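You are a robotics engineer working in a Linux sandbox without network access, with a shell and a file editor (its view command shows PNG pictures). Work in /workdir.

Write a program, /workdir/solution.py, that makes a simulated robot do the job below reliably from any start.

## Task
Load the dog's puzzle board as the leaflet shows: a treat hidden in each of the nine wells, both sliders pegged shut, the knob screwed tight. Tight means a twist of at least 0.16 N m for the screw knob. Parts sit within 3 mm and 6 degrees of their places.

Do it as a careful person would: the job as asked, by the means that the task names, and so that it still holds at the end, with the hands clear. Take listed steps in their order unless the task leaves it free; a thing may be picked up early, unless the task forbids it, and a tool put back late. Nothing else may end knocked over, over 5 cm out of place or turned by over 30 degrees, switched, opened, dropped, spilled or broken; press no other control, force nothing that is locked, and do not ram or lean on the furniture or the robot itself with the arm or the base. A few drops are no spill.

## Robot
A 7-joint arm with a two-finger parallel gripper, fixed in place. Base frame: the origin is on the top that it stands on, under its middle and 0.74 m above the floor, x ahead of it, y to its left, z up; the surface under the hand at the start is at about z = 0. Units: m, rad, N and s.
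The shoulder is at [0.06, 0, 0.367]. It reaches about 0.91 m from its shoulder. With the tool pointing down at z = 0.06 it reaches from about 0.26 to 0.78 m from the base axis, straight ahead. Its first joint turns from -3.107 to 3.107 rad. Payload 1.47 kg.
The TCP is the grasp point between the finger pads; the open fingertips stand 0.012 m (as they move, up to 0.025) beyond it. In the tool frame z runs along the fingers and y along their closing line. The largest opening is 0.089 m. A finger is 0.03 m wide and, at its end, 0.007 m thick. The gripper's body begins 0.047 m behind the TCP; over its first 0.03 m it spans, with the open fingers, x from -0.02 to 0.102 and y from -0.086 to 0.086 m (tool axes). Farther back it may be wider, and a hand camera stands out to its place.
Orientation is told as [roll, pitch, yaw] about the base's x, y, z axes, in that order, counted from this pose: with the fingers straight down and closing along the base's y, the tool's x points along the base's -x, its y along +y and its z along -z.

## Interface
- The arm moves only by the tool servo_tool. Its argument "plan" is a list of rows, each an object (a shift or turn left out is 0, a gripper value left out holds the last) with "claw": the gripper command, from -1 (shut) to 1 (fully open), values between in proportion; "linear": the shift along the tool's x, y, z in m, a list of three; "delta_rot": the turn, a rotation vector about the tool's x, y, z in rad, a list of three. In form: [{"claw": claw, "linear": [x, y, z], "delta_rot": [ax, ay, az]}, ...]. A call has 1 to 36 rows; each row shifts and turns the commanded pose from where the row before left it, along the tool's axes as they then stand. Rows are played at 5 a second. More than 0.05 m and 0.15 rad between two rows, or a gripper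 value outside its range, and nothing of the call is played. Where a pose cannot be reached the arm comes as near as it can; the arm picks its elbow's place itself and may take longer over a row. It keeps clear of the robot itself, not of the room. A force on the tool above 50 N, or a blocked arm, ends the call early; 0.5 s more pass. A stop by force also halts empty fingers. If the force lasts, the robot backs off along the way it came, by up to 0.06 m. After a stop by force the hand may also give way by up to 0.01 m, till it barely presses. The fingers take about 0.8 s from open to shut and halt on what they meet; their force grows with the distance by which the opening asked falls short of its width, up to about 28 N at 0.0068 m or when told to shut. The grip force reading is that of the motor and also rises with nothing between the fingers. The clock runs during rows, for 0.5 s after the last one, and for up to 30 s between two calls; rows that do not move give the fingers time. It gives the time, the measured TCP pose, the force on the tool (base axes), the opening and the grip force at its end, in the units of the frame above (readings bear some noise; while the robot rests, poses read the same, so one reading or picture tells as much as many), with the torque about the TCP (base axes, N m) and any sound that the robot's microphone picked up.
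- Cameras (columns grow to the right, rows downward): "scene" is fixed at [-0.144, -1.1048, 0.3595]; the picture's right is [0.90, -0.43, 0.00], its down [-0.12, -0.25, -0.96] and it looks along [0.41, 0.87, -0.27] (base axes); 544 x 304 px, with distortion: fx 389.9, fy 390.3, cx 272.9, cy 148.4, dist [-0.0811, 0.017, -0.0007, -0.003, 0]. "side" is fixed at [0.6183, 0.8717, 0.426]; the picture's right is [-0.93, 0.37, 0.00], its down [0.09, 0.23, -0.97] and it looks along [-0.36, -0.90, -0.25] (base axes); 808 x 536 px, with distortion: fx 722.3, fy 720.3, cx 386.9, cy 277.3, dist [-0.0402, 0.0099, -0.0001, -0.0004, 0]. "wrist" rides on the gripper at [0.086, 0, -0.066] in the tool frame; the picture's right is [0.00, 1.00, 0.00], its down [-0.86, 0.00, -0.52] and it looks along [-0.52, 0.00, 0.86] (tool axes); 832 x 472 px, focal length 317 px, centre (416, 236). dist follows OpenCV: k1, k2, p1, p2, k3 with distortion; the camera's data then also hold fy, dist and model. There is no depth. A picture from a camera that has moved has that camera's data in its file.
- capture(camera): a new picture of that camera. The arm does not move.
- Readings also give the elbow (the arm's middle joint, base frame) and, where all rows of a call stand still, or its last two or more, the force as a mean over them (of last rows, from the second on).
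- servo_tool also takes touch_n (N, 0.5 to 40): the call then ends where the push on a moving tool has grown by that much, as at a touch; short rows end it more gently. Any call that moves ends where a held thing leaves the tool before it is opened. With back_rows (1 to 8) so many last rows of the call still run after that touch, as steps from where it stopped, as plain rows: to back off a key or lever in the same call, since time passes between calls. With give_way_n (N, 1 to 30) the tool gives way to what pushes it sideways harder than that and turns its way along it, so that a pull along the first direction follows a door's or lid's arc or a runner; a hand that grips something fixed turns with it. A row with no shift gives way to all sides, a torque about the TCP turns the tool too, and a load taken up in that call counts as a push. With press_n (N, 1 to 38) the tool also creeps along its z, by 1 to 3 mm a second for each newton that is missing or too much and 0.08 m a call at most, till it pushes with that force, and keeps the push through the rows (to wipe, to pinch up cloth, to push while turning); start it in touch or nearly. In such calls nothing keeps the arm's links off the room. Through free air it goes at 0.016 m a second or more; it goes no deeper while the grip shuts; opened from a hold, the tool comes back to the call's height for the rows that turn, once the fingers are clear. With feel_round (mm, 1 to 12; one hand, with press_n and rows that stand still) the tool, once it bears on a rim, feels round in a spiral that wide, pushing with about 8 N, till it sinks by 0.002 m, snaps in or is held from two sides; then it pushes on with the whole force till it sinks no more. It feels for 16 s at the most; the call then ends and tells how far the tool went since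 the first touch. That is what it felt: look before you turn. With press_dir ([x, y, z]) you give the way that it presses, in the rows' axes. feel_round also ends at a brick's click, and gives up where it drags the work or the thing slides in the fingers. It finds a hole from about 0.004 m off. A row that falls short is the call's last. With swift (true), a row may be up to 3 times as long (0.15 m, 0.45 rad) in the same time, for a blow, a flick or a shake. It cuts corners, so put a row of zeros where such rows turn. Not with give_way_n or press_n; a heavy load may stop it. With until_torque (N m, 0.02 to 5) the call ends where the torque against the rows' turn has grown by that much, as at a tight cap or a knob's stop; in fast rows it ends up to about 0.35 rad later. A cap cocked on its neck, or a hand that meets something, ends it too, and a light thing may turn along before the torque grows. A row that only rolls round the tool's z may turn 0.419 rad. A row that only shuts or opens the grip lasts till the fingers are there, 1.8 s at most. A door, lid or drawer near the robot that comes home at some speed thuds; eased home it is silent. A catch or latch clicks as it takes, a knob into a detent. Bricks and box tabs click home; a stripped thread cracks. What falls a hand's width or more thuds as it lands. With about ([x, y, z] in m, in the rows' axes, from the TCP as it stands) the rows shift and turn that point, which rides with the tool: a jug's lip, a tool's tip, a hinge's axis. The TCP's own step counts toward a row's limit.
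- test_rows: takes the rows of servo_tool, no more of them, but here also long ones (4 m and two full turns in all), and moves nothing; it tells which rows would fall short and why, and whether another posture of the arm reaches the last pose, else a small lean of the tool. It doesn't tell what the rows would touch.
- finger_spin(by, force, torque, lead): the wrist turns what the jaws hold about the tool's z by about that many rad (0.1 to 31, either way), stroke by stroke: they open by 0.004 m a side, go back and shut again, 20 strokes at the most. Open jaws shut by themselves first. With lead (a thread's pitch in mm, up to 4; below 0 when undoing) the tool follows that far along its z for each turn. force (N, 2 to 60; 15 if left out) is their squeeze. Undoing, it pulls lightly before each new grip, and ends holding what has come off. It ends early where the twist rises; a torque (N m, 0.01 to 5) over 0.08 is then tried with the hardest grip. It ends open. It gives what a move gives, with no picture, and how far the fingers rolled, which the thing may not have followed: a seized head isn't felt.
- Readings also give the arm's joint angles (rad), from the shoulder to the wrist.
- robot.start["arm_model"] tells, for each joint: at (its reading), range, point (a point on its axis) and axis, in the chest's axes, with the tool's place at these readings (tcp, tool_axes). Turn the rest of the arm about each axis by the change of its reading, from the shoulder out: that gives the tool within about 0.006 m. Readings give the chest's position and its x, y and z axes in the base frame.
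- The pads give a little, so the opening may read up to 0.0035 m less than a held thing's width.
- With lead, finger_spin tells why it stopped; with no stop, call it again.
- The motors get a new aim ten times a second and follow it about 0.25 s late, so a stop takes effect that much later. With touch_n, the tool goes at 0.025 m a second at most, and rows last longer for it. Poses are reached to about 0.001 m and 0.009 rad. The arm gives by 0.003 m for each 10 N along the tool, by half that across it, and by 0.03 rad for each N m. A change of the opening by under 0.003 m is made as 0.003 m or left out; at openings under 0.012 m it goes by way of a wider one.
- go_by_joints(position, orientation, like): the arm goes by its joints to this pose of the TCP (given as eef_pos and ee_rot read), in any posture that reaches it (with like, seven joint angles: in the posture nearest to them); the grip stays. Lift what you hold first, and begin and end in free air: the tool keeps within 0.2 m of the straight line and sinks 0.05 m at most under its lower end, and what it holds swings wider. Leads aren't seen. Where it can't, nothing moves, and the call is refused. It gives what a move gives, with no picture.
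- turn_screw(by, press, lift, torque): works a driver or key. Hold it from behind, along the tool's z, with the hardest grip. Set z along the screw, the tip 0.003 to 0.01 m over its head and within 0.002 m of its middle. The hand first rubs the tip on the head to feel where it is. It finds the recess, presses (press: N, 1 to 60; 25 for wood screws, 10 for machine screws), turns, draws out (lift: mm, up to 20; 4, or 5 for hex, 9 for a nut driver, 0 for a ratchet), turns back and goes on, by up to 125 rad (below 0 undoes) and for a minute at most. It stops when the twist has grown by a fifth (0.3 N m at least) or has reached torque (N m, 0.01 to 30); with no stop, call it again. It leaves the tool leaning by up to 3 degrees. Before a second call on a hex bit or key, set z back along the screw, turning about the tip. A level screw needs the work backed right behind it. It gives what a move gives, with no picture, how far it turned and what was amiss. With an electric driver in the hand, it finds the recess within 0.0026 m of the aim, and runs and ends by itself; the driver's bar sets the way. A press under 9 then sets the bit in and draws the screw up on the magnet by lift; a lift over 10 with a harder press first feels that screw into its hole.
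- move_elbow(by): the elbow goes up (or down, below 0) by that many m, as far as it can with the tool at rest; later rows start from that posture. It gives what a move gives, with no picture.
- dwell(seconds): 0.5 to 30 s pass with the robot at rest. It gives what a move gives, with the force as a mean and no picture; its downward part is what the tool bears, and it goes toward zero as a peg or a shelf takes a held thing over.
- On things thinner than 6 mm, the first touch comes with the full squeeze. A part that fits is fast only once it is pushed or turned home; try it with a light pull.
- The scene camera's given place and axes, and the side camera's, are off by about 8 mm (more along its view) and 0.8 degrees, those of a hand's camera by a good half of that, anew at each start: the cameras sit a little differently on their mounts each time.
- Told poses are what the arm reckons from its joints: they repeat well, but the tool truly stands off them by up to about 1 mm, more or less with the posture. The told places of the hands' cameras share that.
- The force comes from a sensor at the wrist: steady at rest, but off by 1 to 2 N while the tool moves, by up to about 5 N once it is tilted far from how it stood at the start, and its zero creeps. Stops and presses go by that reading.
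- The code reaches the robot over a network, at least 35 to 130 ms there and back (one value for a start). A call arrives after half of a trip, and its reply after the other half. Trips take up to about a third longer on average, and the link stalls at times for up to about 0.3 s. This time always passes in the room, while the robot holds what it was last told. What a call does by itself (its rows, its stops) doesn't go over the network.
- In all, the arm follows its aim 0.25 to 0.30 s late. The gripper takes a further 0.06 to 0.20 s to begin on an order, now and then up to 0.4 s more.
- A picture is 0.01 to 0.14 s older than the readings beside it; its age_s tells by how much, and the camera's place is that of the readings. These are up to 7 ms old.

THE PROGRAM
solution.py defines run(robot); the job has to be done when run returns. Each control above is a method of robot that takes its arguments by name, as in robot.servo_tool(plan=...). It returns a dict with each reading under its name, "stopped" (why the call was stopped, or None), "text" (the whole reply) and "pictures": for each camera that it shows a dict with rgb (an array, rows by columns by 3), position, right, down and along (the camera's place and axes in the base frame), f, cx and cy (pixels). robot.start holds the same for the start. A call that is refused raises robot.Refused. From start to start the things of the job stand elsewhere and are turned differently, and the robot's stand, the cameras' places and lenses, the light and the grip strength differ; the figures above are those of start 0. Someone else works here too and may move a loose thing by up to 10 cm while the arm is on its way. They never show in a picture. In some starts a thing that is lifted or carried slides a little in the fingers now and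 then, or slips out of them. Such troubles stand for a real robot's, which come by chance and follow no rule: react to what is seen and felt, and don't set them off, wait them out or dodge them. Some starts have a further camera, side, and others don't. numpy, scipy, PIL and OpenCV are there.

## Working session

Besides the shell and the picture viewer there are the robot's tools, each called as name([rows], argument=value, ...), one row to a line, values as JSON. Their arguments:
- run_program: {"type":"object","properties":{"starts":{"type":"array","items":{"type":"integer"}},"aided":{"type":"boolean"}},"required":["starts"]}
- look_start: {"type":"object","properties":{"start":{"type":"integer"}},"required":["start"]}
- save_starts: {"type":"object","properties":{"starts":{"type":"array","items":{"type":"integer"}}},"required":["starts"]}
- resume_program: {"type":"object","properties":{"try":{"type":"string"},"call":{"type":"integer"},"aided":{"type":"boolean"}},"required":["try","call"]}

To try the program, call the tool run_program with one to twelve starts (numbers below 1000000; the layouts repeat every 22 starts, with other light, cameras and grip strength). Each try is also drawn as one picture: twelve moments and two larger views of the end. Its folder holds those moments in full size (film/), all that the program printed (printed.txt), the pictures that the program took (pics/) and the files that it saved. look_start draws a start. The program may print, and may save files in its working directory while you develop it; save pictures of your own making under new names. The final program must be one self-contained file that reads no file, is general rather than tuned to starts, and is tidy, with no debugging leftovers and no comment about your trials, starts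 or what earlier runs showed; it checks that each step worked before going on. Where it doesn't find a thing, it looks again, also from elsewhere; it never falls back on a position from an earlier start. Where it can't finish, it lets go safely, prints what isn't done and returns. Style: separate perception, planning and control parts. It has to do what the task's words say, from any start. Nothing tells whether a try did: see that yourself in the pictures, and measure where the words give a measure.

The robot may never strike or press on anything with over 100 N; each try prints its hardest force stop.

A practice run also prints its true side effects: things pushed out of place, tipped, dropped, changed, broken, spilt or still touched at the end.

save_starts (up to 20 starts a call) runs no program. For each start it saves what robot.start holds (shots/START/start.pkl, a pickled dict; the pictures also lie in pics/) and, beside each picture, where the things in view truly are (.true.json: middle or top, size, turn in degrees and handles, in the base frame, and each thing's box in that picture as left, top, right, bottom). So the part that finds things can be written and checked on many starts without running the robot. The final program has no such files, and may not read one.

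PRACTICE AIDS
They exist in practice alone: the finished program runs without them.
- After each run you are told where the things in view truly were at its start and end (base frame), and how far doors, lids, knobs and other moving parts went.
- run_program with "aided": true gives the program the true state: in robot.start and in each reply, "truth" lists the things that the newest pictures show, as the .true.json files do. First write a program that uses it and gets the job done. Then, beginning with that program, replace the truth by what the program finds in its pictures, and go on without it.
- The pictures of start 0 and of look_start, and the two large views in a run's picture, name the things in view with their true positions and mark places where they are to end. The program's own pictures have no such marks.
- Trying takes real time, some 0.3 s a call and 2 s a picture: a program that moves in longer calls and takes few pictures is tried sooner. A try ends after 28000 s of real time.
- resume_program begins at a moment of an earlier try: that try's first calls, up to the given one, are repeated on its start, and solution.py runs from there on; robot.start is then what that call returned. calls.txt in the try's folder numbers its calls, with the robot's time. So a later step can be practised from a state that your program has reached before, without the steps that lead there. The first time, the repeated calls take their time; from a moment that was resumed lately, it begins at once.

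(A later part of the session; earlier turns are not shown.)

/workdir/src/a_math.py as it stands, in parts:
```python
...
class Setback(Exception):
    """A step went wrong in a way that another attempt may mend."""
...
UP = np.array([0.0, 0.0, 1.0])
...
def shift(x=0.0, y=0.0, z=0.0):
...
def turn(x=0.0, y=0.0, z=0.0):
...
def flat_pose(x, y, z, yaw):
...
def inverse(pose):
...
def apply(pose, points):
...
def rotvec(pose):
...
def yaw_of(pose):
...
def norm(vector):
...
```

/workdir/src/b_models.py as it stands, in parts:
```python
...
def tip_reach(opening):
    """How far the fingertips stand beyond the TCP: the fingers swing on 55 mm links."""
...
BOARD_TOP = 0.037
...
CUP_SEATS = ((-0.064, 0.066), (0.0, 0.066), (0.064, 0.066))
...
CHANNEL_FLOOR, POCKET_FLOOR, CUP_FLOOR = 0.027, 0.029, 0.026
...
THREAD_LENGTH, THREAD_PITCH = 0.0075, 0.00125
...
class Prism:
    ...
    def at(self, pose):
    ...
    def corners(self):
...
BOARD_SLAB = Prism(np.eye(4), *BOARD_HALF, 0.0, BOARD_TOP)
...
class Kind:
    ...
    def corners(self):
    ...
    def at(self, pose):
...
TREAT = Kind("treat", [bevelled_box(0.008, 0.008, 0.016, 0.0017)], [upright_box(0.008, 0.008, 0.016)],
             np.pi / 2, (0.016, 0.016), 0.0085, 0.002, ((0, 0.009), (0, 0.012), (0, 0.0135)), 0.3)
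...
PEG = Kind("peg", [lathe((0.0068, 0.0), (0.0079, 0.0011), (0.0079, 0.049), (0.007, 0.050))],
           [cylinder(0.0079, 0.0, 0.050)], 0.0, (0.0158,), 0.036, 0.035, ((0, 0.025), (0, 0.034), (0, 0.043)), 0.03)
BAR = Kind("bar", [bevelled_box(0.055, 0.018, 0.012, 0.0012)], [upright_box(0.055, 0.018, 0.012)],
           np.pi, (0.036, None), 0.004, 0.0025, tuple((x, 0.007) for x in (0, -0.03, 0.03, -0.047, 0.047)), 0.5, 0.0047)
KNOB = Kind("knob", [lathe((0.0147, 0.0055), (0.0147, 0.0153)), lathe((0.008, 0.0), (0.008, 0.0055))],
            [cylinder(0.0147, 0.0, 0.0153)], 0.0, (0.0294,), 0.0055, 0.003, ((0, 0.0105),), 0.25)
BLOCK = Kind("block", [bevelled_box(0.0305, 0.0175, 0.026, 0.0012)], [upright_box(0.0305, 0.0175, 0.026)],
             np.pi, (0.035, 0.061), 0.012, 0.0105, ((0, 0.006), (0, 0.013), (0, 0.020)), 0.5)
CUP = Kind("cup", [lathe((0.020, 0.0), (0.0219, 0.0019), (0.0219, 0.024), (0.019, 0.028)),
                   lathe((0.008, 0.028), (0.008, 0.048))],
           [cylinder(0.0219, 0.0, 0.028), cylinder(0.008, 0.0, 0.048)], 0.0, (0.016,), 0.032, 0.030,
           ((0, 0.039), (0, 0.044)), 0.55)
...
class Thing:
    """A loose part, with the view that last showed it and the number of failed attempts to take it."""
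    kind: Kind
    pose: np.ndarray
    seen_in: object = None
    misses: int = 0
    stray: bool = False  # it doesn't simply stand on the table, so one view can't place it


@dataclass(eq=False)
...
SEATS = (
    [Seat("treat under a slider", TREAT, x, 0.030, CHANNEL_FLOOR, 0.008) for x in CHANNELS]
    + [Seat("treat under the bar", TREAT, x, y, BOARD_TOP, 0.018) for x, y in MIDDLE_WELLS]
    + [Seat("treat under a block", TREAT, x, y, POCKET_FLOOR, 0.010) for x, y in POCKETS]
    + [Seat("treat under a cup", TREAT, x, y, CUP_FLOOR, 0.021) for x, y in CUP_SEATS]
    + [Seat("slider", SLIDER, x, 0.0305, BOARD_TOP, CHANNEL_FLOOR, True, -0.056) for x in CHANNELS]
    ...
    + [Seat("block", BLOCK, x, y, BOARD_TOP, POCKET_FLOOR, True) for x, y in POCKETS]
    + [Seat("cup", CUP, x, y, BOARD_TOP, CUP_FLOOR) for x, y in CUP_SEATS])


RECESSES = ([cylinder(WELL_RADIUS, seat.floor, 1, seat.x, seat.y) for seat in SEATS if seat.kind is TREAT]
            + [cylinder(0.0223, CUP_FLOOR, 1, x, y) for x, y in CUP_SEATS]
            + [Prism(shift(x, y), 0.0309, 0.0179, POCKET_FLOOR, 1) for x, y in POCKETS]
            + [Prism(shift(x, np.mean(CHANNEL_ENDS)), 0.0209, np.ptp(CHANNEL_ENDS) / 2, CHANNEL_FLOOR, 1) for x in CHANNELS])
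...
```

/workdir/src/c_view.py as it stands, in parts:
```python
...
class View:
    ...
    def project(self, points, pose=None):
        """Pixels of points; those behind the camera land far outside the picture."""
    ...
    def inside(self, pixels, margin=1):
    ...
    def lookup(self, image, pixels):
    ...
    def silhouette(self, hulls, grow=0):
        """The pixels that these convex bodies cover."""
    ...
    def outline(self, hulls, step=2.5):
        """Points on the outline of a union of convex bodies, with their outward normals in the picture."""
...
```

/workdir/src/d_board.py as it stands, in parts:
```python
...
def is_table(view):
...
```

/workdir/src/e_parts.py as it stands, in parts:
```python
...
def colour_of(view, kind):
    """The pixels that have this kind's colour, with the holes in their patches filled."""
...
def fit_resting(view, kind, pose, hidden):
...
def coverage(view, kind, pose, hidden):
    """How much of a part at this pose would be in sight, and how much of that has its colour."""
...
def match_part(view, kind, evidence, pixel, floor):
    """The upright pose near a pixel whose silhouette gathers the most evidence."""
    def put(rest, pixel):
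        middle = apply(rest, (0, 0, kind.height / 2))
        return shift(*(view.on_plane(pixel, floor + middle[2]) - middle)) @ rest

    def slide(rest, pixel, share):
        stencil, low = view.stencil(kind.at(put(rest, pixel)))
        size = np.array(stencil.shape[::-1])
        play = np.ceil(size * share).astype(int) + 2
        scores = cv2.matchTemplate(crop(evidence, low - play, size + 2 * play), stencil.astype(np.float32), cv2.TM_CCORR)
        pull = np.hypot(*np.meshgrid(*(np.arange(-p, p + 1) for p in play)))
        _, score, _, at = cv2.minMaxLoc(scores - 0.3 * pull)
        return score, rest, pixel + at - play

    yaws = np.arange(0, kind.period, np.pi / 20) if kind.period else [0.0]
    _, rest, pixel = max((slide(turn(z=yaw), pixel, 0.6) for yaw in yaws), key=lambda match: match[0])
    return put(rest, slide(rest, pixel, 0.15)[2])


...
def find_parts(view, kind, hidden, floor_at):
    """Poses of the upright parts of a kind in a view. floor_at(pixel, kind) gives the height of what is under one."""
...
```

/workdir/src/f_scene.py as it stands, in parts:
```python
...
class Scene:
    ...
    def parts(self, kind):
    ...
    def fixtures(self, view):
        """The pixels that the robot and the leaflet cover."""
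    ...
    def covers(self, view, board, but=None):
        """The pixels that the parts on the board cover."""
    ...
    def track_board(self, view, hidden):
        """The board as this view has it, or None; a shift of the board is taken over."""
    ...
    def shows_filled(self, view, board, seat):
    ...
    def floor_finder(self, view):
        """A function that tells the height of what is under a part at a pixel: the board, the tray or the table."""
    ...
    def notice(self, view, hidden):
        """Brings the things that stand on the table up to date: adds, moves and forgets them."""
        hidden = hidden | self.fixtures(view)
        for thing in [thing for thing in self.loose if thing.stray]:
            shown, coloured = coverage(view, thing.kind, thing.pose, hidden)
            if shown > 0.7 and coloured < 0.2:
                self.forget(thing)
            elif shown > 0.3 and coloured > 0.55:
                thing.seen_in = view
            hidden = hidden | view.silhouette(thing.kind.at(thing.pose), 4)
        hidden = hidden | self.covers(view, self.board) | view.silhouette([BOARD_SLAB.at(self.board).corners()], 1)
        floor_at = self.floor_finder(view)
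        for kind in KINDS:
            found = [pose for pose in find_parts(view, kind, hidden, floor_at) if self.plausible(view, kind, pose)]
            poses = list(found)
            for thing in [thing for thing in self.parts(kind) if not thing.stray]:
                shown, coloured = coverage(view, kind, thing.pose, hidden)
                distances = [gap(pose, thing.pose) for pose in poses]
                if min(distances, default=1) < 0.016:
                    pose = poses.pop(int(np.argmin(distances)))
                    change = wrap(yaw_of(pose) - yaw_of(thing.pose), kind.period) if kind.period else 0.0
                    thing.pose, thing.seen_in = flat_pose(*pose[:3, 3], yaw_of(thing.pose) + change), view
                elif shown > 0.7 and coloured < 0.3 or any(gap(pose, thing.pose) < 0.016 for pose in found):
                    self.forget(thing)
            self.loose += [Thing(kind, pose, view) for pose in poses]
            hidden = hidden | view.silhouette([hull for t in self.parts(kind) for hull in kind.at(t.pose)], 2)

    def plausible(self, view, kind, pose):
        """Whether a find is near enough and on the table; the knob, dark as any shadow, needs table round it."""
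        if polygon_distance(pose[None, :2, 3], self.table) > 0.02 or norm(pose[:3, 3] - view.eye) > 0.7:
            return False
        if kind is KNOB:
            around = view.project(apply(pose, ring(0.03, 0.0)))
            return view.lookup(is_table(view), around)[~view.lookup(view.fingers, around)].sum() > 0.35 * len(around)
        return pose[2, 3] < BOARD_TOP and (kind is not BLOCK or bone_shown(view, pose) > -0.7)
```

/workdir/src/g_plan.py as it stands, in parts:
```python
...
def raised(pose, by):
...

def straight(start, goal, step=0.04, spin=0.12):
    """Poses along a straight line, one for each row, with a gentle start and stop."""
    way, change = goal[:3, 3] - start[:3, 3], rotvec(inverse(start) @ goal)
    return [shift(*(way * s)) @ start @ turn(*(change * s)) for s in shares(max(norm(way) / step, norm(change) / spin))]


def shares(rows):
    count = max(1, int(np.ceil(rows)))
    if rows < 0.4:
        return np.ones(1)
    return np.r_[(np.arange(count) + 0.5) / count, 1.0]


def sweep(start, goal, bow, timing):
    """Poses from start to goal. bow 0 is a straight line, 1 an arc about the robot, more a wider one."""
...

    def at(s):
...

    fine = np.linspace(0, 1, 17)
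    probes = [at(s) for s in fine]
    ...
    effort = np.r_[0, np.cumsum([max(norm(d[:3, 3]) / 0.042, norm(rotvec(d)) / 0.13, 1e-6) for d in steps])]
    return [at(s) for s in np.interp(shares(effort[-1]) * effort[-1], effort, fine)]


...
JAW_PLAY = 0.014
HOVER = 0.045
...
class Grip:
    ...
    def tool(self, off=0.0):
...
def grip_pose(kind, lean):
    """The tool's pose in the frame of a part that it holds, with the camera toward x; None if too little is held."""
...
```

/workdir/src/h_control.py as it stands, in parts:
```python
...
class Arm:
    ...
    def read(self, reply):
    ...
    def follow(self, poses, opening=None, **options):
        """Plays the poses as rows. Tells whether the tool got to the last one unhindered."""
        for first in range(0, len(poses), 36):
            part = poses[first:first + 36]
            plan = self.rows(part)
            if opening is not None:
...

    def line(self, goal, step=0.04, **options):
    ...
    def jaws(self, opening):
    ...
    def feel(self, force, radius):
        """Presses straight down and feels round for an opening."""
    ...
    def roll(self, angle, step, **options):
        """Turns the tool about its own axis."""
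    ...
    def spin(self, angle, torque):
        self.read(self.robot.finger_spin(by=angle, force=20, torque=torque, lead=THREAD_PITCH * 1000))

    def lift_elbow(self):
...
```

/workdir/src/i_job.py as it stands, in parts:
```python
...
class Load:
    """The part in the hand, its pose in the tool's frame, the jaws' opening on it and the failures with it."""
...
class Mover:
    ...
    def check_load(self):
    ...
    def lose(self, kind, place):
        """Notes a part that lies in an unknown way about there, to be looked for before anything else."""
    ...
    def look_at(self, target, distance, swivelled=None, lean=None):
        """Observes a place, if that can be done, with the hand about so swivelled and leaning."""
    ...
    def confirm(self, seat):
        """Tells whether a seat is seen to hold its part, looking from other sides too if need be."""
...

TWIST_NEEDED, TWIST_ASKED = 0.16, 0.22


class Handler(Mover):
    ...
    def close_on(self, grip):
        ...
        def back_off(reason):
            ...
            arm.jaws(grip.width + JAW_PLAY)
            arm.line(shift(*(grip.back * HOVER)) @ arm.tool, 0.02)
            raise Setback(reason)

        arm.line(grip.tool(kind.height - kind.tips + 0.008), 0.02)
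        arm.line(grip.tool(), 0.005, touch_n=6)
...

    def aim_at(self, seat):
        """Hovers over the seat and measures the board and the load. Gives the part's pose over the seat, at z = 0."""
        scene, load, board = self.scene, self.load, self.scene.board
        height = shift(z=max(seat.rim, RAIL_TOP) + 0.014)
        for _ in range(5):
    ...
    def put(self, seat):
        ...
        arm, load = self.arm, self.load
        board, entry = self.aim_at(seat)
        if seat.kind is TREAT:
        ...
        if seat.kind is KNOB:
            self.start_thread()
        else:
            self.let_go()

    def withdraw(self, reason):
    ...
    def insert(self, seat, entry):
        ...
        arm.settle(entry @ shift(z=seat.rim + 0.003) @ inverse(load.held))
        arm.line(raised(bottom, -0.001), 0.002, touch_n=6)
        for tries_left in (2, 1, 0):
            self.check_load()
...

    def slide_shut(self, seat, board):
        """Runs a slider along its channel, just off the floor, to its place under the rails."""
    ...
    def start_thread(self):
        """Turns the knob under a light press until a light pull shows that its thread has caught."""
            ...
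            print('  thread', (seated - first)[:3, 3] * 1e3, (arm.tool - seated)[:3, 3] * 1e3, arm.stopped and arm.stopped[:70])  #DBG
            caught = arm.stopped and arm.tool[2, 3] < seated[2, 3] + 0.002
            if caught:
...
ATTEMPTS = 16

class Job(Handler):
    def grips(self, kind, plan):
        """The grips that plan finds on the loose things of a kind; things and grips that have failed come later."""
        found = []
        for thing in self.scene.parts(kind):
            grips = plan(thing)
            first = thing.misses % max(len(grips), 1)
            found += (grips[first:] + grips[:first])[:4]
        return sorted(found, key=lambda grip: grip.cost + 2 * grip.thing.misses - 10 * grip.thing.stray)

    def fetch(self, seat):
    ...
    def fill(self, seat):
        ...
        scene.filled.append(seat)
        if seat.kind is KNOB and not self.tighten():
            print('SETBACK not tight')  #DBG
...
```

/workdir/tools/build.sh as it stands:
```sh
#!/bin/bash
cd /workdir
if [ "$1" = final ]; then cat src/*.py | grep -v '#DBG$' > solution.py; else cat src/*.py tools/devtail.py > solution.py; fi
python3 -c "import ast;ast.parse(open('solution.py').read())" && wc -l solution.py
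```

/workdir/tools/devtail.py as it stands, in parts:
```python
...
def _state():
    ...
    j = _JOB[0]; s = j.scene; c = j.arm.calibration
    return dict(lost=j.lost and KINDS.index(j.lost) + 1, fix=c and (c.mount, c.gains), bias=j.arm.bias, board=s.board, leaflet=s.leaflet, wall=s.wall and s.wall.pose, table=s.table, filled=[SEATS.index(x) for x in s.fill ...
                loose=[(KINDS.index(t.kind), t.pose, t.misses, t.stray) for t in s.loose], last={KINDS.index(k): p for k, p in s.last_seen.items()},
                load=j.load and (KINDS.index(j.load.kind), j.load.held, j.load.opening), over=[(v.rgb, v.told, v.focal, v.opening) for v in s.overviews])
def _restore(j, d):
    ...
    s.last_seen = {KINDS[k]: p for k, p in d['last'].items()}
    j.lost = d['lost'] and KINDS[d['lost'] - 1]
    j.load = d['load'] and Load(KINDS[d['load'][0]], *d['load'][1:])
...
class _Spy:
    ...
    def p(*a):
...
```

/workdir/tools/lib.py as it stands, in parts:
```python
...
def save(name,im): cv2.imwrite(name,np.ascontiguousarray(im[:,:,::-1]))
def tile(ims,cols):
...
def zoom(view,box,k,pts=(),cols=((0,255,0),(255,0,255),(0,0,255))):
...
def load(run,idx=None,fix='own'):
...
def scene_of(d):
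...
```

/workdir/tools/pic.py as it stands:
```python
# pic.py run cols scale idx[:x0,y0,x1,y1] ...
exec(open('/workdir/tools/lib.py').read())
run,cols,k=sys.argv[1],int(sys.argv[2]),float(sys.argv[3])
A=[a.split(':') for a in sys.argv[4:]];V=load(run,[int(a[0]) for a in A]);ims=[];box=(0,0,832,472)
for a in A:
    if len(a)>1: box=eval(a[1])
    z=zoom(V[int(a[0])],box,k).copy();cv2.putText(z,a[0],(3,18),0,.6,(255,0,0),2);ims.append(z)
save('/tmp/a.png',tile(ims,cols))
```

```bash
cd /workdir && sed -i "s#^run,cols,k=sys.argv\[1\],#run,cols,k='/workdir/runs/'+sys.argv[1].split('/')[-1],#" tools/pic.py && python3 tools/pic.py 016_start4 2 0.8 55 56 57 58 && echo ok; grep -E 'move_elbow' runs/016_start*/trace.txt | cut -c1-400; sed -n 1,170p src/c_view.py
```

```text
ok
runs/016_start2/trace.txt:109 move_elbow {'by': 0.2} -> clock: 132.2 | eef_pos: [0.1665, -0.286, 0.0879] | ee_rot: [0.002, -0.15, 2.023] | contact_force: [0.3, 0.1, -0.3] | wrist_torque: [0.0, 0.04, 0.0] | opening: 0.0148 | grip_force: 28.3 | joint angles: [-0.852, 0.155, -0.332, 2.705, 0.093, 0.442, -0.152] | out of reach, approached as far as the arm can: row 1
runs/016_start4/trace.txt:160 move_elbow {'by': 0.2} -> clock: 204.8 | eef_pos: [0.1683, 0.2396, 0.0733] | ee_rot: [0.009, -0.548, -2.1] | contact_force: [0.2, 0.2, 0.0] | wrist_torque: [-0.04, 0.03, 0.0] | opening: 0.0305 | grip_force: 0.1 | joint angles: [1.695, 0.401, -0.532, 2.478, 0.312, 0.897, -0.171] | out of reach, approached as far as the arm can: row 1
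runs/016_start4/trace.txt:171 move_elbow {'by': 0.2} -> clock: 220.1 | eef_pos: [0.3322, -0.144, 0.0876] | ee_rot: [-0.002, -0.293, 2.702] | contact_force: [-0.3, 0.0, -0.1] | wrist_torque: [0.01, -0.05, 0.0] | opening: 0.0149 | grip_force: 28.1 | joint angles: [-0.161, 0.236, -0.302, 2.567, 0.106, 0.644, -0.119] | out of reach, approached as far as the arm can: row 1


# =============================================================================
# Perception: pictures
# =============================================================================

@dataclass
class Calibration:
    """How the hand's camera truly sits, from its told pose, and the gains that undo its colour cast."""
    mount: np.ndarray
    gains: np.ndarray


class View:
    """A picture of the hand's camera, with the poses of the camera and the tool."""

    def __init__(self, picture, opening, calibration=None):
        self.rgb = np.ascontiguousarray(picture["rgb"])
        self.told = np.eye(4)
        axes = np.c_[picture["right"], picture["down"], picture["along"]]
        self.told[:3, :3] = Rotation.from_matrix(axes).as_matrix()
        self.told[:3, 3] = picture["position"]
        self.focal = np.array([picture["f"], picture.get("fy", picture["f"])], float)
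        self.centre = np.array([picture["cx"], picture["cy"]], float) - 0.5
        self.shape = self.rgb.shape[:2]
        self.opening = opening
        self.tool = self.told @ inverse(CAMERA_MOUNT)
        self.correct(calibration)

    def correct(self, calibration):
        """Takes the camera's calibration into account, if that is known."""
        self.calibrated = calibration is not None
        self.pose = self.told @ calibration.mount if self.calibrated else self.told
        balanced = self.rgb * calibration.gains if self.calibrated else self.rgb
        self.smooth = cv2.GaussianBlur(balanced.astype(np.float32), (0, 0), 0.7)
        self.hue, self.sat, self.val = cv2.split(cv2.cvtColor(self.smooth, cv2.COLOR_RGB2HSV))
        self.fingers = self.silhouette([apply(self.tool, hull) for hull in finger_hulls(self.opening)],
                                       3 if self.calibrated else 14)
        self.masks = {}

    @property
    def eye(self):
        return self.pose[:3, 3]

    def project(self, points, pose=None):
        """Pixels of points; those behind the camera land far outside the picture."""
        pose = self.pose if pose is None else pose
        local = (points - pose[:3, 3]) @ pose[:3, :3]
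        flat = local[..., :2] / np.maximum(local[..., 2:], 2e-3)
        return flat * self.focal + self.centre

    def on_plane(self, pixels, z):
        """Where the rays through pixels of the hand's camera meet a level plane."""
        flat = (np.asarray(pixels, float) - self.centre) / self.focal
        rays = np.concatenate([flat, np.ones_like(flat[..., :1])], -1) @ self.pose[:3, :3].T
        return self.eye + rays * ((z - self.eye[2]) / np.minimum(rays[..., 2:], -0.02))

    def inside(self, pixels, margin=1):
        return ((pixels >= margin) & (pixels <= np.array(self.shape[::-1]) - 1 - margin)).all(-1)

    def lookup(self, image, pixels):
        index = np.clip(np.rint(pixels), 0, np.array(self.shape[::-1]) - 1).astype(int)
        return image[index[..., 1], index[..., 0]]

    def silhouette(self, hulls, grow=0):
        """The pixels that these convex bodies cover."""
        mask = np.zeros(self.shape, np.uint8)
        for corners in hulls:
            if ((corners - self.eye) @ self.pose[:3, 2]).max() > 0.01:
                fill_hull(mask, self.project(corners))
        return grown(mask, grow)

    def stencil(self, hulls):
        """A silhouette cut to its own box, with the pixel of that box's first corner."""
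        pixels = [np.clip(self.project(corners), -300, 1200) for corners in hulls]
        low, high = np.floor(np.vstack(pixels).min(0)).astype(int), np.ceil(np.vstack(pixels).max(0)).astype(int)
        mask = np.zeros((high - low + 1)[::-1], np.uint8)
        for corners in pixels:
            fill_hull(mask, corners - low)
        return mask, low

    def tinted(self, hues, saturations, least_value=35):
        hue = wrap(self.hue - 100, 360) + 100
        return ((hue > hues[0]) & (hue < hues[1]) & (self.sat > saturations[0]) & (self.sat <= saturations[1])
                & (self.val > least_value))

    def outline(self, hulls, step=2.5):
        """Points on the outline of a union of convex bodies, with their outward normals in the picture."""
        polygons, found = [], []
        for corners in hulls:
            pixels = self.project(corners)
            order = cv2.convexHull(pixels.astype(np.float32), returnPoints=False)[:, 0]
            polygons.append((corners[order], pixels[order]))
        for corners, pixels in polygons:
            sides = np.roll(pixels, -1, 0) - pixels
            lengths = np.linalg.norm(sides, axis=1) + 1e-9
            ends = np.cumsum(lengths)
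            along = np.arange(step / 2, ends[-1], max(step, ends[-1] / 400))
            side = np.searchsorted(ends, along)
            share = 1 - (ends[side] - along) / lengths[side]
            points = corners[side] + (np.roll(corners, -1, 0) - corners)[side] * share[:, None]
            normals = np.c_[sides[:, 1], -sides[:, 0]][side] / lengths[side, None]
            keep = np.ones(len(points), bool)
            for _, other in polygons:
                if other is not pixels:
                    keep &= polygon_distance(self.project(points), other) > 2
            found.append((points[keep], normals[keep]))
        return np.vstack([f[0] for f in found]), np.vstack([f[1] for f in found])

    def profiles(self, image, pixels, normals, offsets):
        at = pixels[:, None] + normals[:, None] * offsets[None, :, None]
        return map_coordinates(image, [at[..., 1], at[..., 0]], order=1, mode="nearest")


def fill_hull(mask, pixels):
    corners = np.rint(np.clip(pixels, -2e4, 2e4) * 16).astype(np.int32)
    cv2.fillConvexPoly(mask, cv2.convexHull(corners), 1, shift=4)


def grown(mask, by):
    """A mask widened by so many pixels, or narrowed where that is below zero."""
    change = cv2.dilate if by >= 0 else cv2.erode
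    return change(mask.astype(np.uint8), np.ones((2 * abs(by) + 1,) * 2, np.uint8)) > 0


def crop(image, low, size):
    """The box of an image that begins at the pixel low, with zeros beyond the image's border."""
    move = np.array([[1.0, 0.0, -low[0]], [0.0, 1.0, -low[1]]])
    return cv2.warpAffine(image, move, (int(size[0]), int(size[1])), flags=cv2.INTER_NEAREST)


def polygon_distance(pixels, polygon):
    """About how far pixels lie outside a convex polygon (below zero: inside)."""
    sides = np.roll(polygon, -1, 0) - polygon
    normals = np.c_[sides[:, 1], -sides[:, 0]] / (np.linalg.norm(sides, axis=1)[:, None] + 1e-9)
    return (pixels @ normals.T - (polygon * normals).sum(1)).max(1)


def peak(strength, offsets, allowed=None):
    """For each row, the offset of its highest local maximum and the strength there."""
    left, mid, right = strength[:, :-2], strength[:, 1:-1], strength[:, 2:]
    height = np.where((mid >= left) & (mid > right), mid, 0)
    if allowed is not None:
        height = height * allowed[:, 1:-1]
    rows, best = np.arange(len(mid)), height.argmax(1)
    a, b, c = left[rows, best], mid[rows, best], right[rows, best]
    fraction = np.clip(0.5 * (a - c) / np.minimum(a - 2 * b + c, -1e-6), -0.5, 0.5)
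    return offsets[best + 1] + fraction * (offsets[1] - offsets[0]), height[rows, best]


@dataclass
class Edges:
    """Model points, the edges found for them in a view, and how many were looked for."""
    view: View
    points: np.ndarray
    pixels: np.ndarray
    normals: np.ndarray
    sought: int

    def residuals(self, pose, camera=None):
        return ((self.view.project(apply(pose, self.points), camera) - self.pixels) * self.normals).sum(1)

    def support(self, pose, within=1.0):
        return int((np.abs(self.residuals(pose)) < within).sum())
```

View /tmp/a.png

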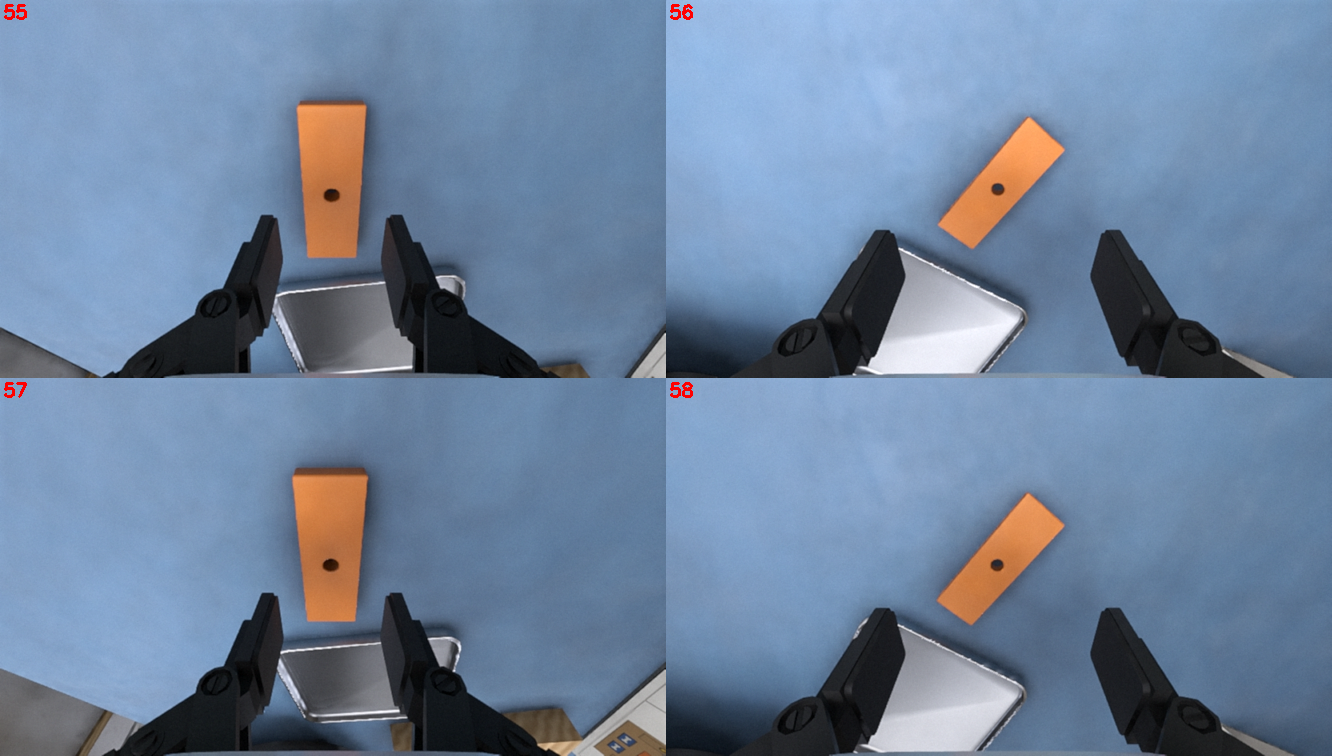

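```bash
cd /workdir && cat > /tmp/d.py <<'E'
exec(open('/workdir/tools/lib.py').read())
V=load('runs/016_start4',[53,55,57])
ims=[]
for i in (53,55,57):
    v=V[i]; s=scene_of(v.info['state'])
    t=s.parts(BAR)[0]
    hidden=s.fixtures(v)
    print(i,t.pose[:3,3],coverage(v,BAR,t.pose,hidden),fit_resting(v,BAR,t.pose,hidden)[1],[p[:3,3] for p in find_parts(v,BAR,hidden,s.floor_finder(v))])
    m=colour_of(v,BAR)
    print(np.percentile(v.hue[v.silhouette(BAR.at(t.pose),-3)],[1,10,50,90,99]),np.percentile(v.sat[v.silhouette(BAR.at(t.pose),-3)],[1,10,50,90,99]))
    im=v.rgb.copy(); im[m]=(0,255,0); im[hidden]//=2; ims.append(im[:,250:600])
save('/tmp/a.png',tile(ims,3))
E
python3 /tmp/d.py
```

```text
53 [0.2507573  0.39888514 0.        ] (np.float64(1.0), np.float64(0.9751644516042421)) 0.9923664122137404 [array([0.25070505, 0.39915938, 0.        ])]
[18.66971645 23.03738594 23.99152184 24.72972794 25.40402939] [0.60039189 0.65000459 0.67137003 0.68987441 0.80573895]
55 [0.25077542 0.40069259 0.        ] (np.float64(1.0), np.float64(0.9686366689053055)) 0.9192307692307692 []
[16.21059969 23.03249245 23.9561615  24.84149189 25.54572525] [0.46901457 0.64786645 0.67114055 0.68932679 0.83591641]
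57 [ 0.25154618  0.40059412 -0.        ] (np.float64(1.0), np.float64(0.9497956800934034)) 0.9961538461538462 []
[16.73362591 22.90955238 23.99217796 24.77702961 25.29285692] [0.45517238 0.65682988 0.68387389 0.69921406 0.86209335]
```

View /tmp/a.png

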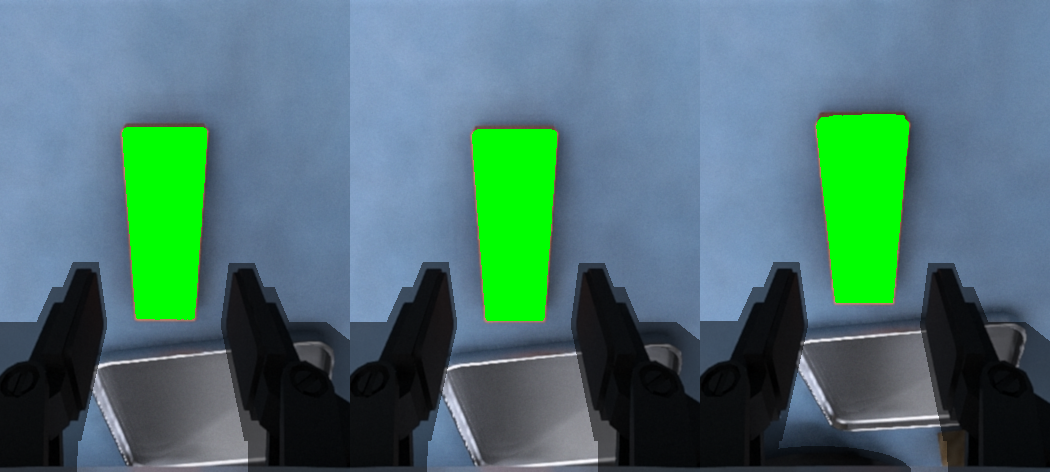

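```bash
cd /workdir && python3 - <<'E'
import re
def sub(f,a,b):
    s=open(f).read(); assert s.count(a)==1,(f,a,s.count(a)); open(f,'w').write(s.replace(a,b))
sub('src/e_parts.py','''    _, rest, pixel = max((slide(turn(z=yaw), pixel, 0.6) for yaw in yaws), key=lambda match: match[0])
    return put(rest, slide(rest, pixel, 0.15)[2])
''','''    for share in (0.6, 0.2):
        _, rest, pixel = max((slide(turn(z=yaw), pixel, share) for yaw in yaws), key=lambda match: match[0])
    return put(rest, slide(rest, pixel, 0.1)[2])
''')
sub('src/g_plan.py','''def straight(start, goal, step=0.04, spin=0.12):
    """Poses along a straight line, one for each row, with a gentle start and stop."""
    way, change = goal[:3, 3] - start[:3, 3], rotvec(inverse(start) @ goal)
    return [shift(*(way * s)) @ start @ turn(*(change * s)) for s in shares(max(norm(way) / step, norm(change) / spin))]


def shares(rows):
    count = max(1, int(np.ceil(rows)))
    if rows < 0.4:
        return np.ones(1)
    return np.r_[(np.arange(count) + 0.5) / count, 1.0]
''','''def even_shares(rows):
    return np.linspace(0, 1, max(1, int(np.ceil(rows))) + 1)[1:]


def gentle_shares(rows):
    """The share of a way that is done after each row, with half steps at the start and the stop."""
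    shares = even_shares(rows)
    return shares if rows < 0.4 else np.r_[shares - shares[0] / 2, 1.0]


def straight(start, goal, step=0.04, spin=0.12, shares=gentle_shares):
    """Poses along a straight line, one for each row."""
    way, change = goal[:3, 3] - start[:3, 3], rotvec(inverse(start) @ goal)
    return [shift(*(way * s)) @ start @ turn(*(change * s)) for s in shares(max(norm(way) / step, norm(change) / spin))]
''')
sub('src/g_plan.py','fine = np.linspace(0, 1, 17)','fine = np.linspace(0, 1, 21)')
sub('src/g_plan.py','np.interp(shares(effort[-1])','np.interp(gentle_shares(effort[-1])')
sub('src/h_control.py','''        for first in range(0, len(poses), 36):
''','''        poses = [pose for a, b in zip([self.tool] + poses, poses) for pose in straight(a, b, 0.047, 0.143, even_shares)]
        for first in range(0, len(poses), 36):
''')
E
cat > /tmp/r.py <<'E'
# regression: known things that are plainly in view but not found
exec(open('/workdir/tools/lib.py').read())
import builtins
pr=builtins.print
def print(*a): pass
for run in sys.argv[1:]:
    V=load('runs/'+run); n=miss=0; t0=time.time()
    for i,v in enumerate(V):
        st=v.info['state']
        if not v.calibrated or st['load']: continue
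        s=scene_of(st); before=list(s.loose); poses=[t.pose for t in before]
        b=s.track_board(v,np.zeros(v.shape,bool))
        hid=s.fixtures(v)|s.covers(v,s.board)|v.silhouette([BOARD_SLAB.at(s.board).corners()],1)
        s.notice(v,np.zeros(v.shape,bool))
        for t,p in zip(before,poses):
            sh,co=coverage(v,t.kind,p,hid)
            if sh>0.85 and co>0.75 and norm(p[:3,3]-v.eye)<0.4:
                n+=1
                if t.seen_in is not v: miss+=1; pr(run,i,t.kind.name,p[:3,3].round(3),round(sh,2),round(co,2),round(norm(p[:3,3]-v.eye),2))
        for t in s.loose:
            if t not in before: pr(run,i,'NEW',t.kind.name,t.pose[:3,3].round(3),round(norm(t.pose[:3,3]-v.eye),2))
    pr(run,n,miss,round(time.time()-t0))
E
python3 /tmp/r.py 016_start4 016_start2
```

```text
016_start4 7 NEW treat [0.183 0.292 0.004] 0.16
016_start4 14 treat [0.245 0.179 0.004] 0.88 0.78 0.24
016_start4 17 NEW knob [-0.123  0.15   0.   ] 0.49
016_start4 102 1 18
016_start2 9 NEW knob [ 0.161 -0.012 -0.   ] 0.35
016_start2 13 knob [ 0.161 -0.012 -0.   ] 0.98 0.75 0.25
016_start2 22 knob [ 0.161 -0.012 -0.   ] 0.94 0.85 0.22
016_start2 79 2 13
```

```bash
cd /workdir && cat > /tmp/d.py <<'E'
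exec(open('/workdir/tools/lib.py').read())
ims=[]
for run,i,p in (('016_start2',9,(0.161,-0.012,0)),('016_start2',13,(0.161,-0.012,0)),('016_start2',22,(0.161,-0.012,0)),('016_start4',17,(-0.123,0.15,0)),('016_start2',49,(0.345,-0.688,0)),('016_start2',51,(0.07,-0.47,0))):
    v=load('runs/'+run,[i])[i]; c=v.project(np.array(p)+(0,0,.008))
    pts=v.project(v.outline(KNOB.at(shift(*p)))[0])
    ims.append(zoom(v,(c[0]-70,c[1]-60,c[0]+70,c[1]+60),3,[pts[::3]]))
save('/tmp/a.png',tile(ims,3))
E
python3 /tmp/d.py
```

```text
(no output)
```

View /tmp/a.png

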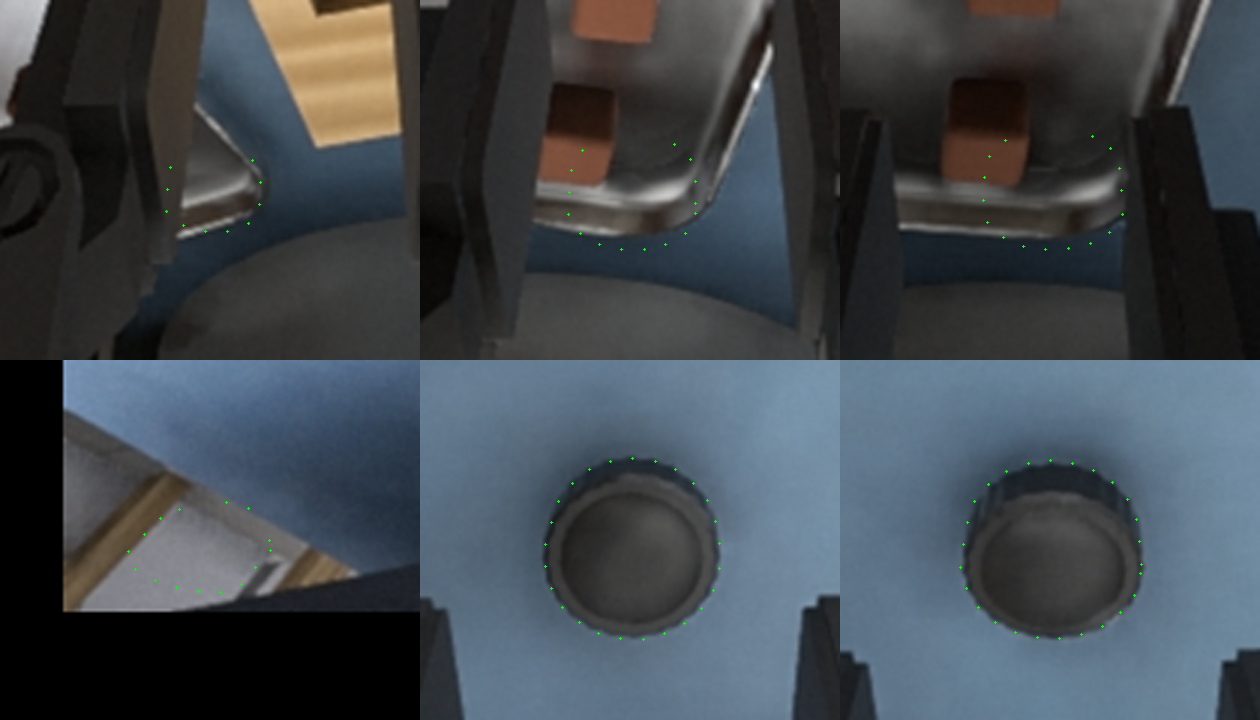

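```bash
cd /workdir && cat > /tmp/sub.py <<'E'
def sub(f,a,b):
    f='/workdir/src/'+f
    s=open(f).read(); assert s.count(a)==1,(f,a,s.count(a)); open(f,'w').write(s.replace(a,b))
def between(f,a,b,new):
    f='/workdir/src/'+f
    s=open(f).read(); assert s.count(a)==1,(f,a,s.count(a)); i=s.index(a); j=s.index(b,i+1) if b else len(s); open(f,'w').write(s[:i]+new+s[j:])
E
python3 - <<'E'
exec(open('/tmp/sub.py').read())
sub('b_models.py','''    stray: bool = False  # it doesn't simply stand on the table, so one view can't place it
''','''    stray: bool = False  # it doesn't simply stand on the table, so one view can't place it
    sightings: int = 1
''')
sub('b_models.py','''for x, y in CUP_SEATS])


RECESSES''','''for x, y in CUP_SEATS])
KNOB_SEAT = next(seat for seat in SEATS if seat.kind is KNOB)

RECESSES''')
sub('f_scene.py','''flat_pose(*pose[:3, 3], yaw_of(thing.pose) + change), view
''','''flat_pose(*pose[:3, 3], yaw_of(thing.pose) + change), view
                    thing.sightings += 1
''')
sub('f_scene.py','''            self.loose += [Thing(kind, pose, view) for pose in poses]
''','''            least_shown = 0.95 if kind is KNOB else 0.0
            self.loose += [Thing(kind, pose, view) for pose in poses if coverage(view, kind, pose, hidden)[0] > least_shown]
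''')
sub('f_scene.py','''            return view.lookup(is_table(view), around)[~view.lookup(view.fingers, around)].sum() > 0.35 * len(around)
''','''            return (view.lookup(is_table(view) & ~view.fingers, around) & view.inside(around)).mean() > 0.4
''')
sub('i_job.py','''TWIST_NEEDED, TWIST_ASKED = 0.16, 0.22
''','''TWIST = 0.22  # N m: a margin over the 0.16 that counts as tight
''')
sub('i_job.py','''        arm.line(shift(*(grip.back * HOVER)) @ arm.tool, 0.02)
        self.check_load()

    def let_go''','''        if thing.stray and not self.work_loose(grip):
            self.load = None
            self.scene.loose.append(Thing(kind, thing.pose, misses=thing.misses + 1, stray=True))
            back_off(f"the {kind.name} doesn't come free")
        arm.line(shift(*(grip.back * HOVER)) @ arm.tool, 0.02)
        self.check_load()

    def work_loose(self, grip):
        """Eases a gripped stray up, a slider in a channel first clear of the rails. Tells whether it came."""
        arm, board = self.arm, self.scene.board
        x, y, z = apply(inverse(board), grip.thing.pose[:3, 3])
        for seat in SEATS:
            if seat.slide and seat.kind is grip.thing.kind and abs(x - seat.x) < 0.004 and 0.02 < z < CHANNEL_FLOOR + 0.003:
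                arm.line(shift(*(board[:3, 1] * (seat.y + seat.slide - y) + 0.0006 * UP)) @ arm.tool, 0.004, touch_n=12)
        start = arm.tool
        if arm.line(shift(*(grip.back * 0.012)) @ start, 0.003, touch_n=8):
            return True
        arm.line(start, 0.003, touch_n=8)
        return False

    def let_go''')
sub('i_job.py','''    def aim_at(self, seat):
        """Hovers over the seat and measures the board and the load. Gives the part's pose over the seat, at z = 0."""
        scene, load, board = self.scene, self.load, self.scene.board
''','''    def aim_at(self, seat, load):
        """Hovers over the seat and measures the board and the load. Gives the part's pose over the seat, at z = 0."""
        scene, board = self.scene, self.scene.board
''')
sub('i_job.py','board, entry = self.aim_at(seat)','board, entry = self.aim_at(seat, load)')
sub('i_job.py','''            self.start_thread()
        else:
            self.let_go()
''','''            self.start_thread()
        self.let_go()
''')
between('i_job.py','''        arm.line(raised(bottom, -0.001), 0.002, touch_n=6)
''','    def slide_shut','''        for by_feel in (False, False, True, False, True):
            if by_feel:
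                arm.feel(8, 0.003)
            else:
                arm.line(raised(bottom, -0.001), 0.002, touch_n=6)
            self.check_load()
            print('  down', (arm.tool - bottom)[:3, 3] * 1e3, arm.stopped and arm.stopped[:70], arm.force)  #DBG
            if arm.tool[2, 3] < bottom[2, 3] + 0.0016:
                return
        self.withdraw(f"the {seat.name} didn't go in")

''')
between('i_job.py','''            caught = arm.stopped and''','# ====','''            if arm.stopped and arm.tool[2, 3] < seated[2, 3] + 0.002:
                return
            arm.roll(-rotvec(inverse(first) @ arm.tool)[2], 0.14)
            arm.line(raised(first, -0.001), 0.001, touch_n=5)
        self.withdraw("the knob's thread didn't catch")

    def screw_down(self):
        """Spins the knob on the post until it bears the twist. Tells whether it does; None if it isn't there."""
        arm, width = self.arm, KNOB.widths[0]
        grip = raised(grip_pose(KNOB, 0.0) @ shift(z=-tip_reach(width)), 0.001)
        _, entry = self.aim_at(KNOB_SEAT, Load(KNOB, inverse(grip), width))
        goal = entry @ shift(z=KNOB_SEAT.floor) @ grip
        arm.jaws(width + JAW_PLAY)
        try:
            for _ in range(8):
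                arm.line(raised(arm.tool, goal[2, 3] - arm.tool[2, 3]), 0.005, touch_n=6)
                arm.jaws(0.0)
                print('  on knob', arm.opening, (arm.tool - goal)[:3, 3] * 1e3)  #DBG
                if abs(arm.opening - width) > 0.004:
                    return None
                if arm.spin(12.0, TWIST):
                    arm.jaws(0.0)
                    start, idle = arm.tool, arm.reply["wrist_torque"][2]  #DBG
                    arm.roll(0.3, 0.015, until_torque=TWIST)
                    print('  twist', rotvec(inverse(start) @ arm.tool)[2], idle, arm.reply['wrist_torque'], arm.stopped)  #DBG
                    if "torque" in (arm.stopped or ""):
                        return True
            return False
        finally:
            arm.jaws(width + JAW_PLAY)
            arm.line(raised(arm.tool, HOVER), 0.02)


''')
sub('h_control.py','''        self.read(self.robot.finger_spin(by=angle, force=20, torque=torque, lead=THREAD_PITCH * 1000))
''','''        """Turns what the jaws hold, stroke by stroke. Tells whether it came to a stop."""
        self.read(self.robot.finger_spin(by=angle, force=20, torque=torque, lead=THREAD_PITCH * 1000))
        print('  spun', self.tool[:3, 3], self.reply['fingers rolled'], self.stopped)  #DBG
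        return bool(self.stopped)
''')
sub('i_job.py','''class Job(Handler):
''','''class Job(Handler):
    def __init__(self, robot):
        super().__init__(robot)
        self.tight = False
        self.misplaced = None  # after the last look: the locked parts that aren't in their places

''')
sub('i_job.py','''        return sorted(found, key=lambda grip: grip.cost + 2 * grip.thing.misses - 10 * grip.thing.stray)
''','''        return sorted(found, key=lambda g: g.cost + 2 * g.thing.misses + 3 * (g.thing.sightings < 2) - 10 * g.thing.stray)
''')
between('i_job.py','''        if seat.kind is KNOB and not self.tighten():''',None,'''        if seat is not KNOB_SEAT:
            self.check(seat)

    def tighten(self):
        tight = self.screw_down()
        if tight is None:
            self.strike_off(KNOB_SEAT)
        if not tight:
            raise Setback("the knob didn't get tight")
        self.check(KNOB_SEAT)
        self.tight = True

    def check(self, seat):
        if not self.confirm(seat):
            self.strike_off(seat)
            raise Setback(f"the {seat.name} isn't in its place")

    def strike_off(self, seat):
        self.scene.filled.remove(seat)
        self.lose(seat.kind, apply(self.scene.board, (seat.x, seat.y, 0)))

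    def inspect(self):
        """Looks the loaded board over. A cover or a peg that isn't in its place is struck off, to be put in anew."""
        scene = self.scene
        doubtful = [seat for seat in scene.filled if seat.kind is not TREAT]
        for swivelled in (0.0, 1.5):
            if doubtful:
                view, board = self.look_at(scene.board[:3, 3] + BOARD_TOP * UP, 0.24, swivelled)
                doubtful = [seat for seat in doubtful if board is None or not scene.shows_filled(view, board, seat)]
        for seat in doubtful:
            if seat.kind in (CUP, BLOCK, PEG):
                self.check(seat)
        self.misplaced = [seat for seat in doubtful if seat.kind not in (CUP, BLOCK, PEG) and not self.confirm(seat)]

    def next_step(self):
        """The next step in the leaflet's order, as a method and its arguments."""
        if self.arm.calibration is None:
            return (self.survey,)
        for seat in SEATS:
            if seat not in self.scene.filled:
                return self.fill, seat
            if seat is KNOB_SEAT and not self.tight:
                return (self.tighten,)
        return (self.inspect,)

    def attempt(self, action, *arguments):
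        try:
            action(*arguments)
        except (Setback, self.arm.robot.Refused) as setback:
            print(f"Setback: {setback}.")

    def work(self):
        attempts = Counter()
        while self.misplaced is None:
            step = self.next_step()
            attempts[step] += 1
            if attempts[step] > ATTEMPTS:
                return
            print(step[0].__name__, *[(s.name, s.x) for s in step[1:]])  #DBG
            self.attempt(*step)

    def clear_off(self):
        """Lets go of what is held and takes the hand away."""
        for _ in range(3):
            if self.load:
                self.attempt(self.set_down)
        self.attempt(self.stand_off)

    def undone(self):
        names = [seat.name for seat in SEATS if seat not in self.scene.filled or seat in (self.misplaced or ())]
        return names + ["tightening the knob"] * (not self.tight) + ["the last look"] * (self.misplaced is None)


def run(robot):
    job = Job(robot)
    job.work()
    job.clear_off()
    print(f"Not done: {', '.join(job.undone())}." if job.undone() else "Done: the board is loaded.")
''')
s=open('/workdir/tools/devtail.py').read()
s=s.replace("return dict(lost=","return dict(tight=j.tight, lost=").replace("j.lost = d['lost']","j.tight = d.get('tight', len(d['filled']) > 15); j.lost = d['lost']").replace("t.misses, t.stray)","t.misses, t.stray, t.sightings)")
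open('/workdir/tools/devtail.py','w').write(s)
E
tools/build.sh && python3 /tmp/r.py 016_start4 016_start2
```

```text
2181 solution.py
016_start4 7 NEW treat [0.183 0.292 0.004] 0.16
016_start4 14 treat [0.245 0.179 0.004] 0.88 0.78 0.24
016_start4 102 1 18
016_start2 13 knob [ 0.161 -0.012 -0.   ] 0.98 0.75 0.25
016_start2 22 knob [ 0.161 -0.012 -0.   ] 0.94 0.85 0.22
016_start2 79 2 13
```

```bash
cd /workdir && tools/build.sh && cat dev.py && ls runs | tail -4
```

```text
2181 solution.py
014_start5
015_start12
016_start2
016_start4
```

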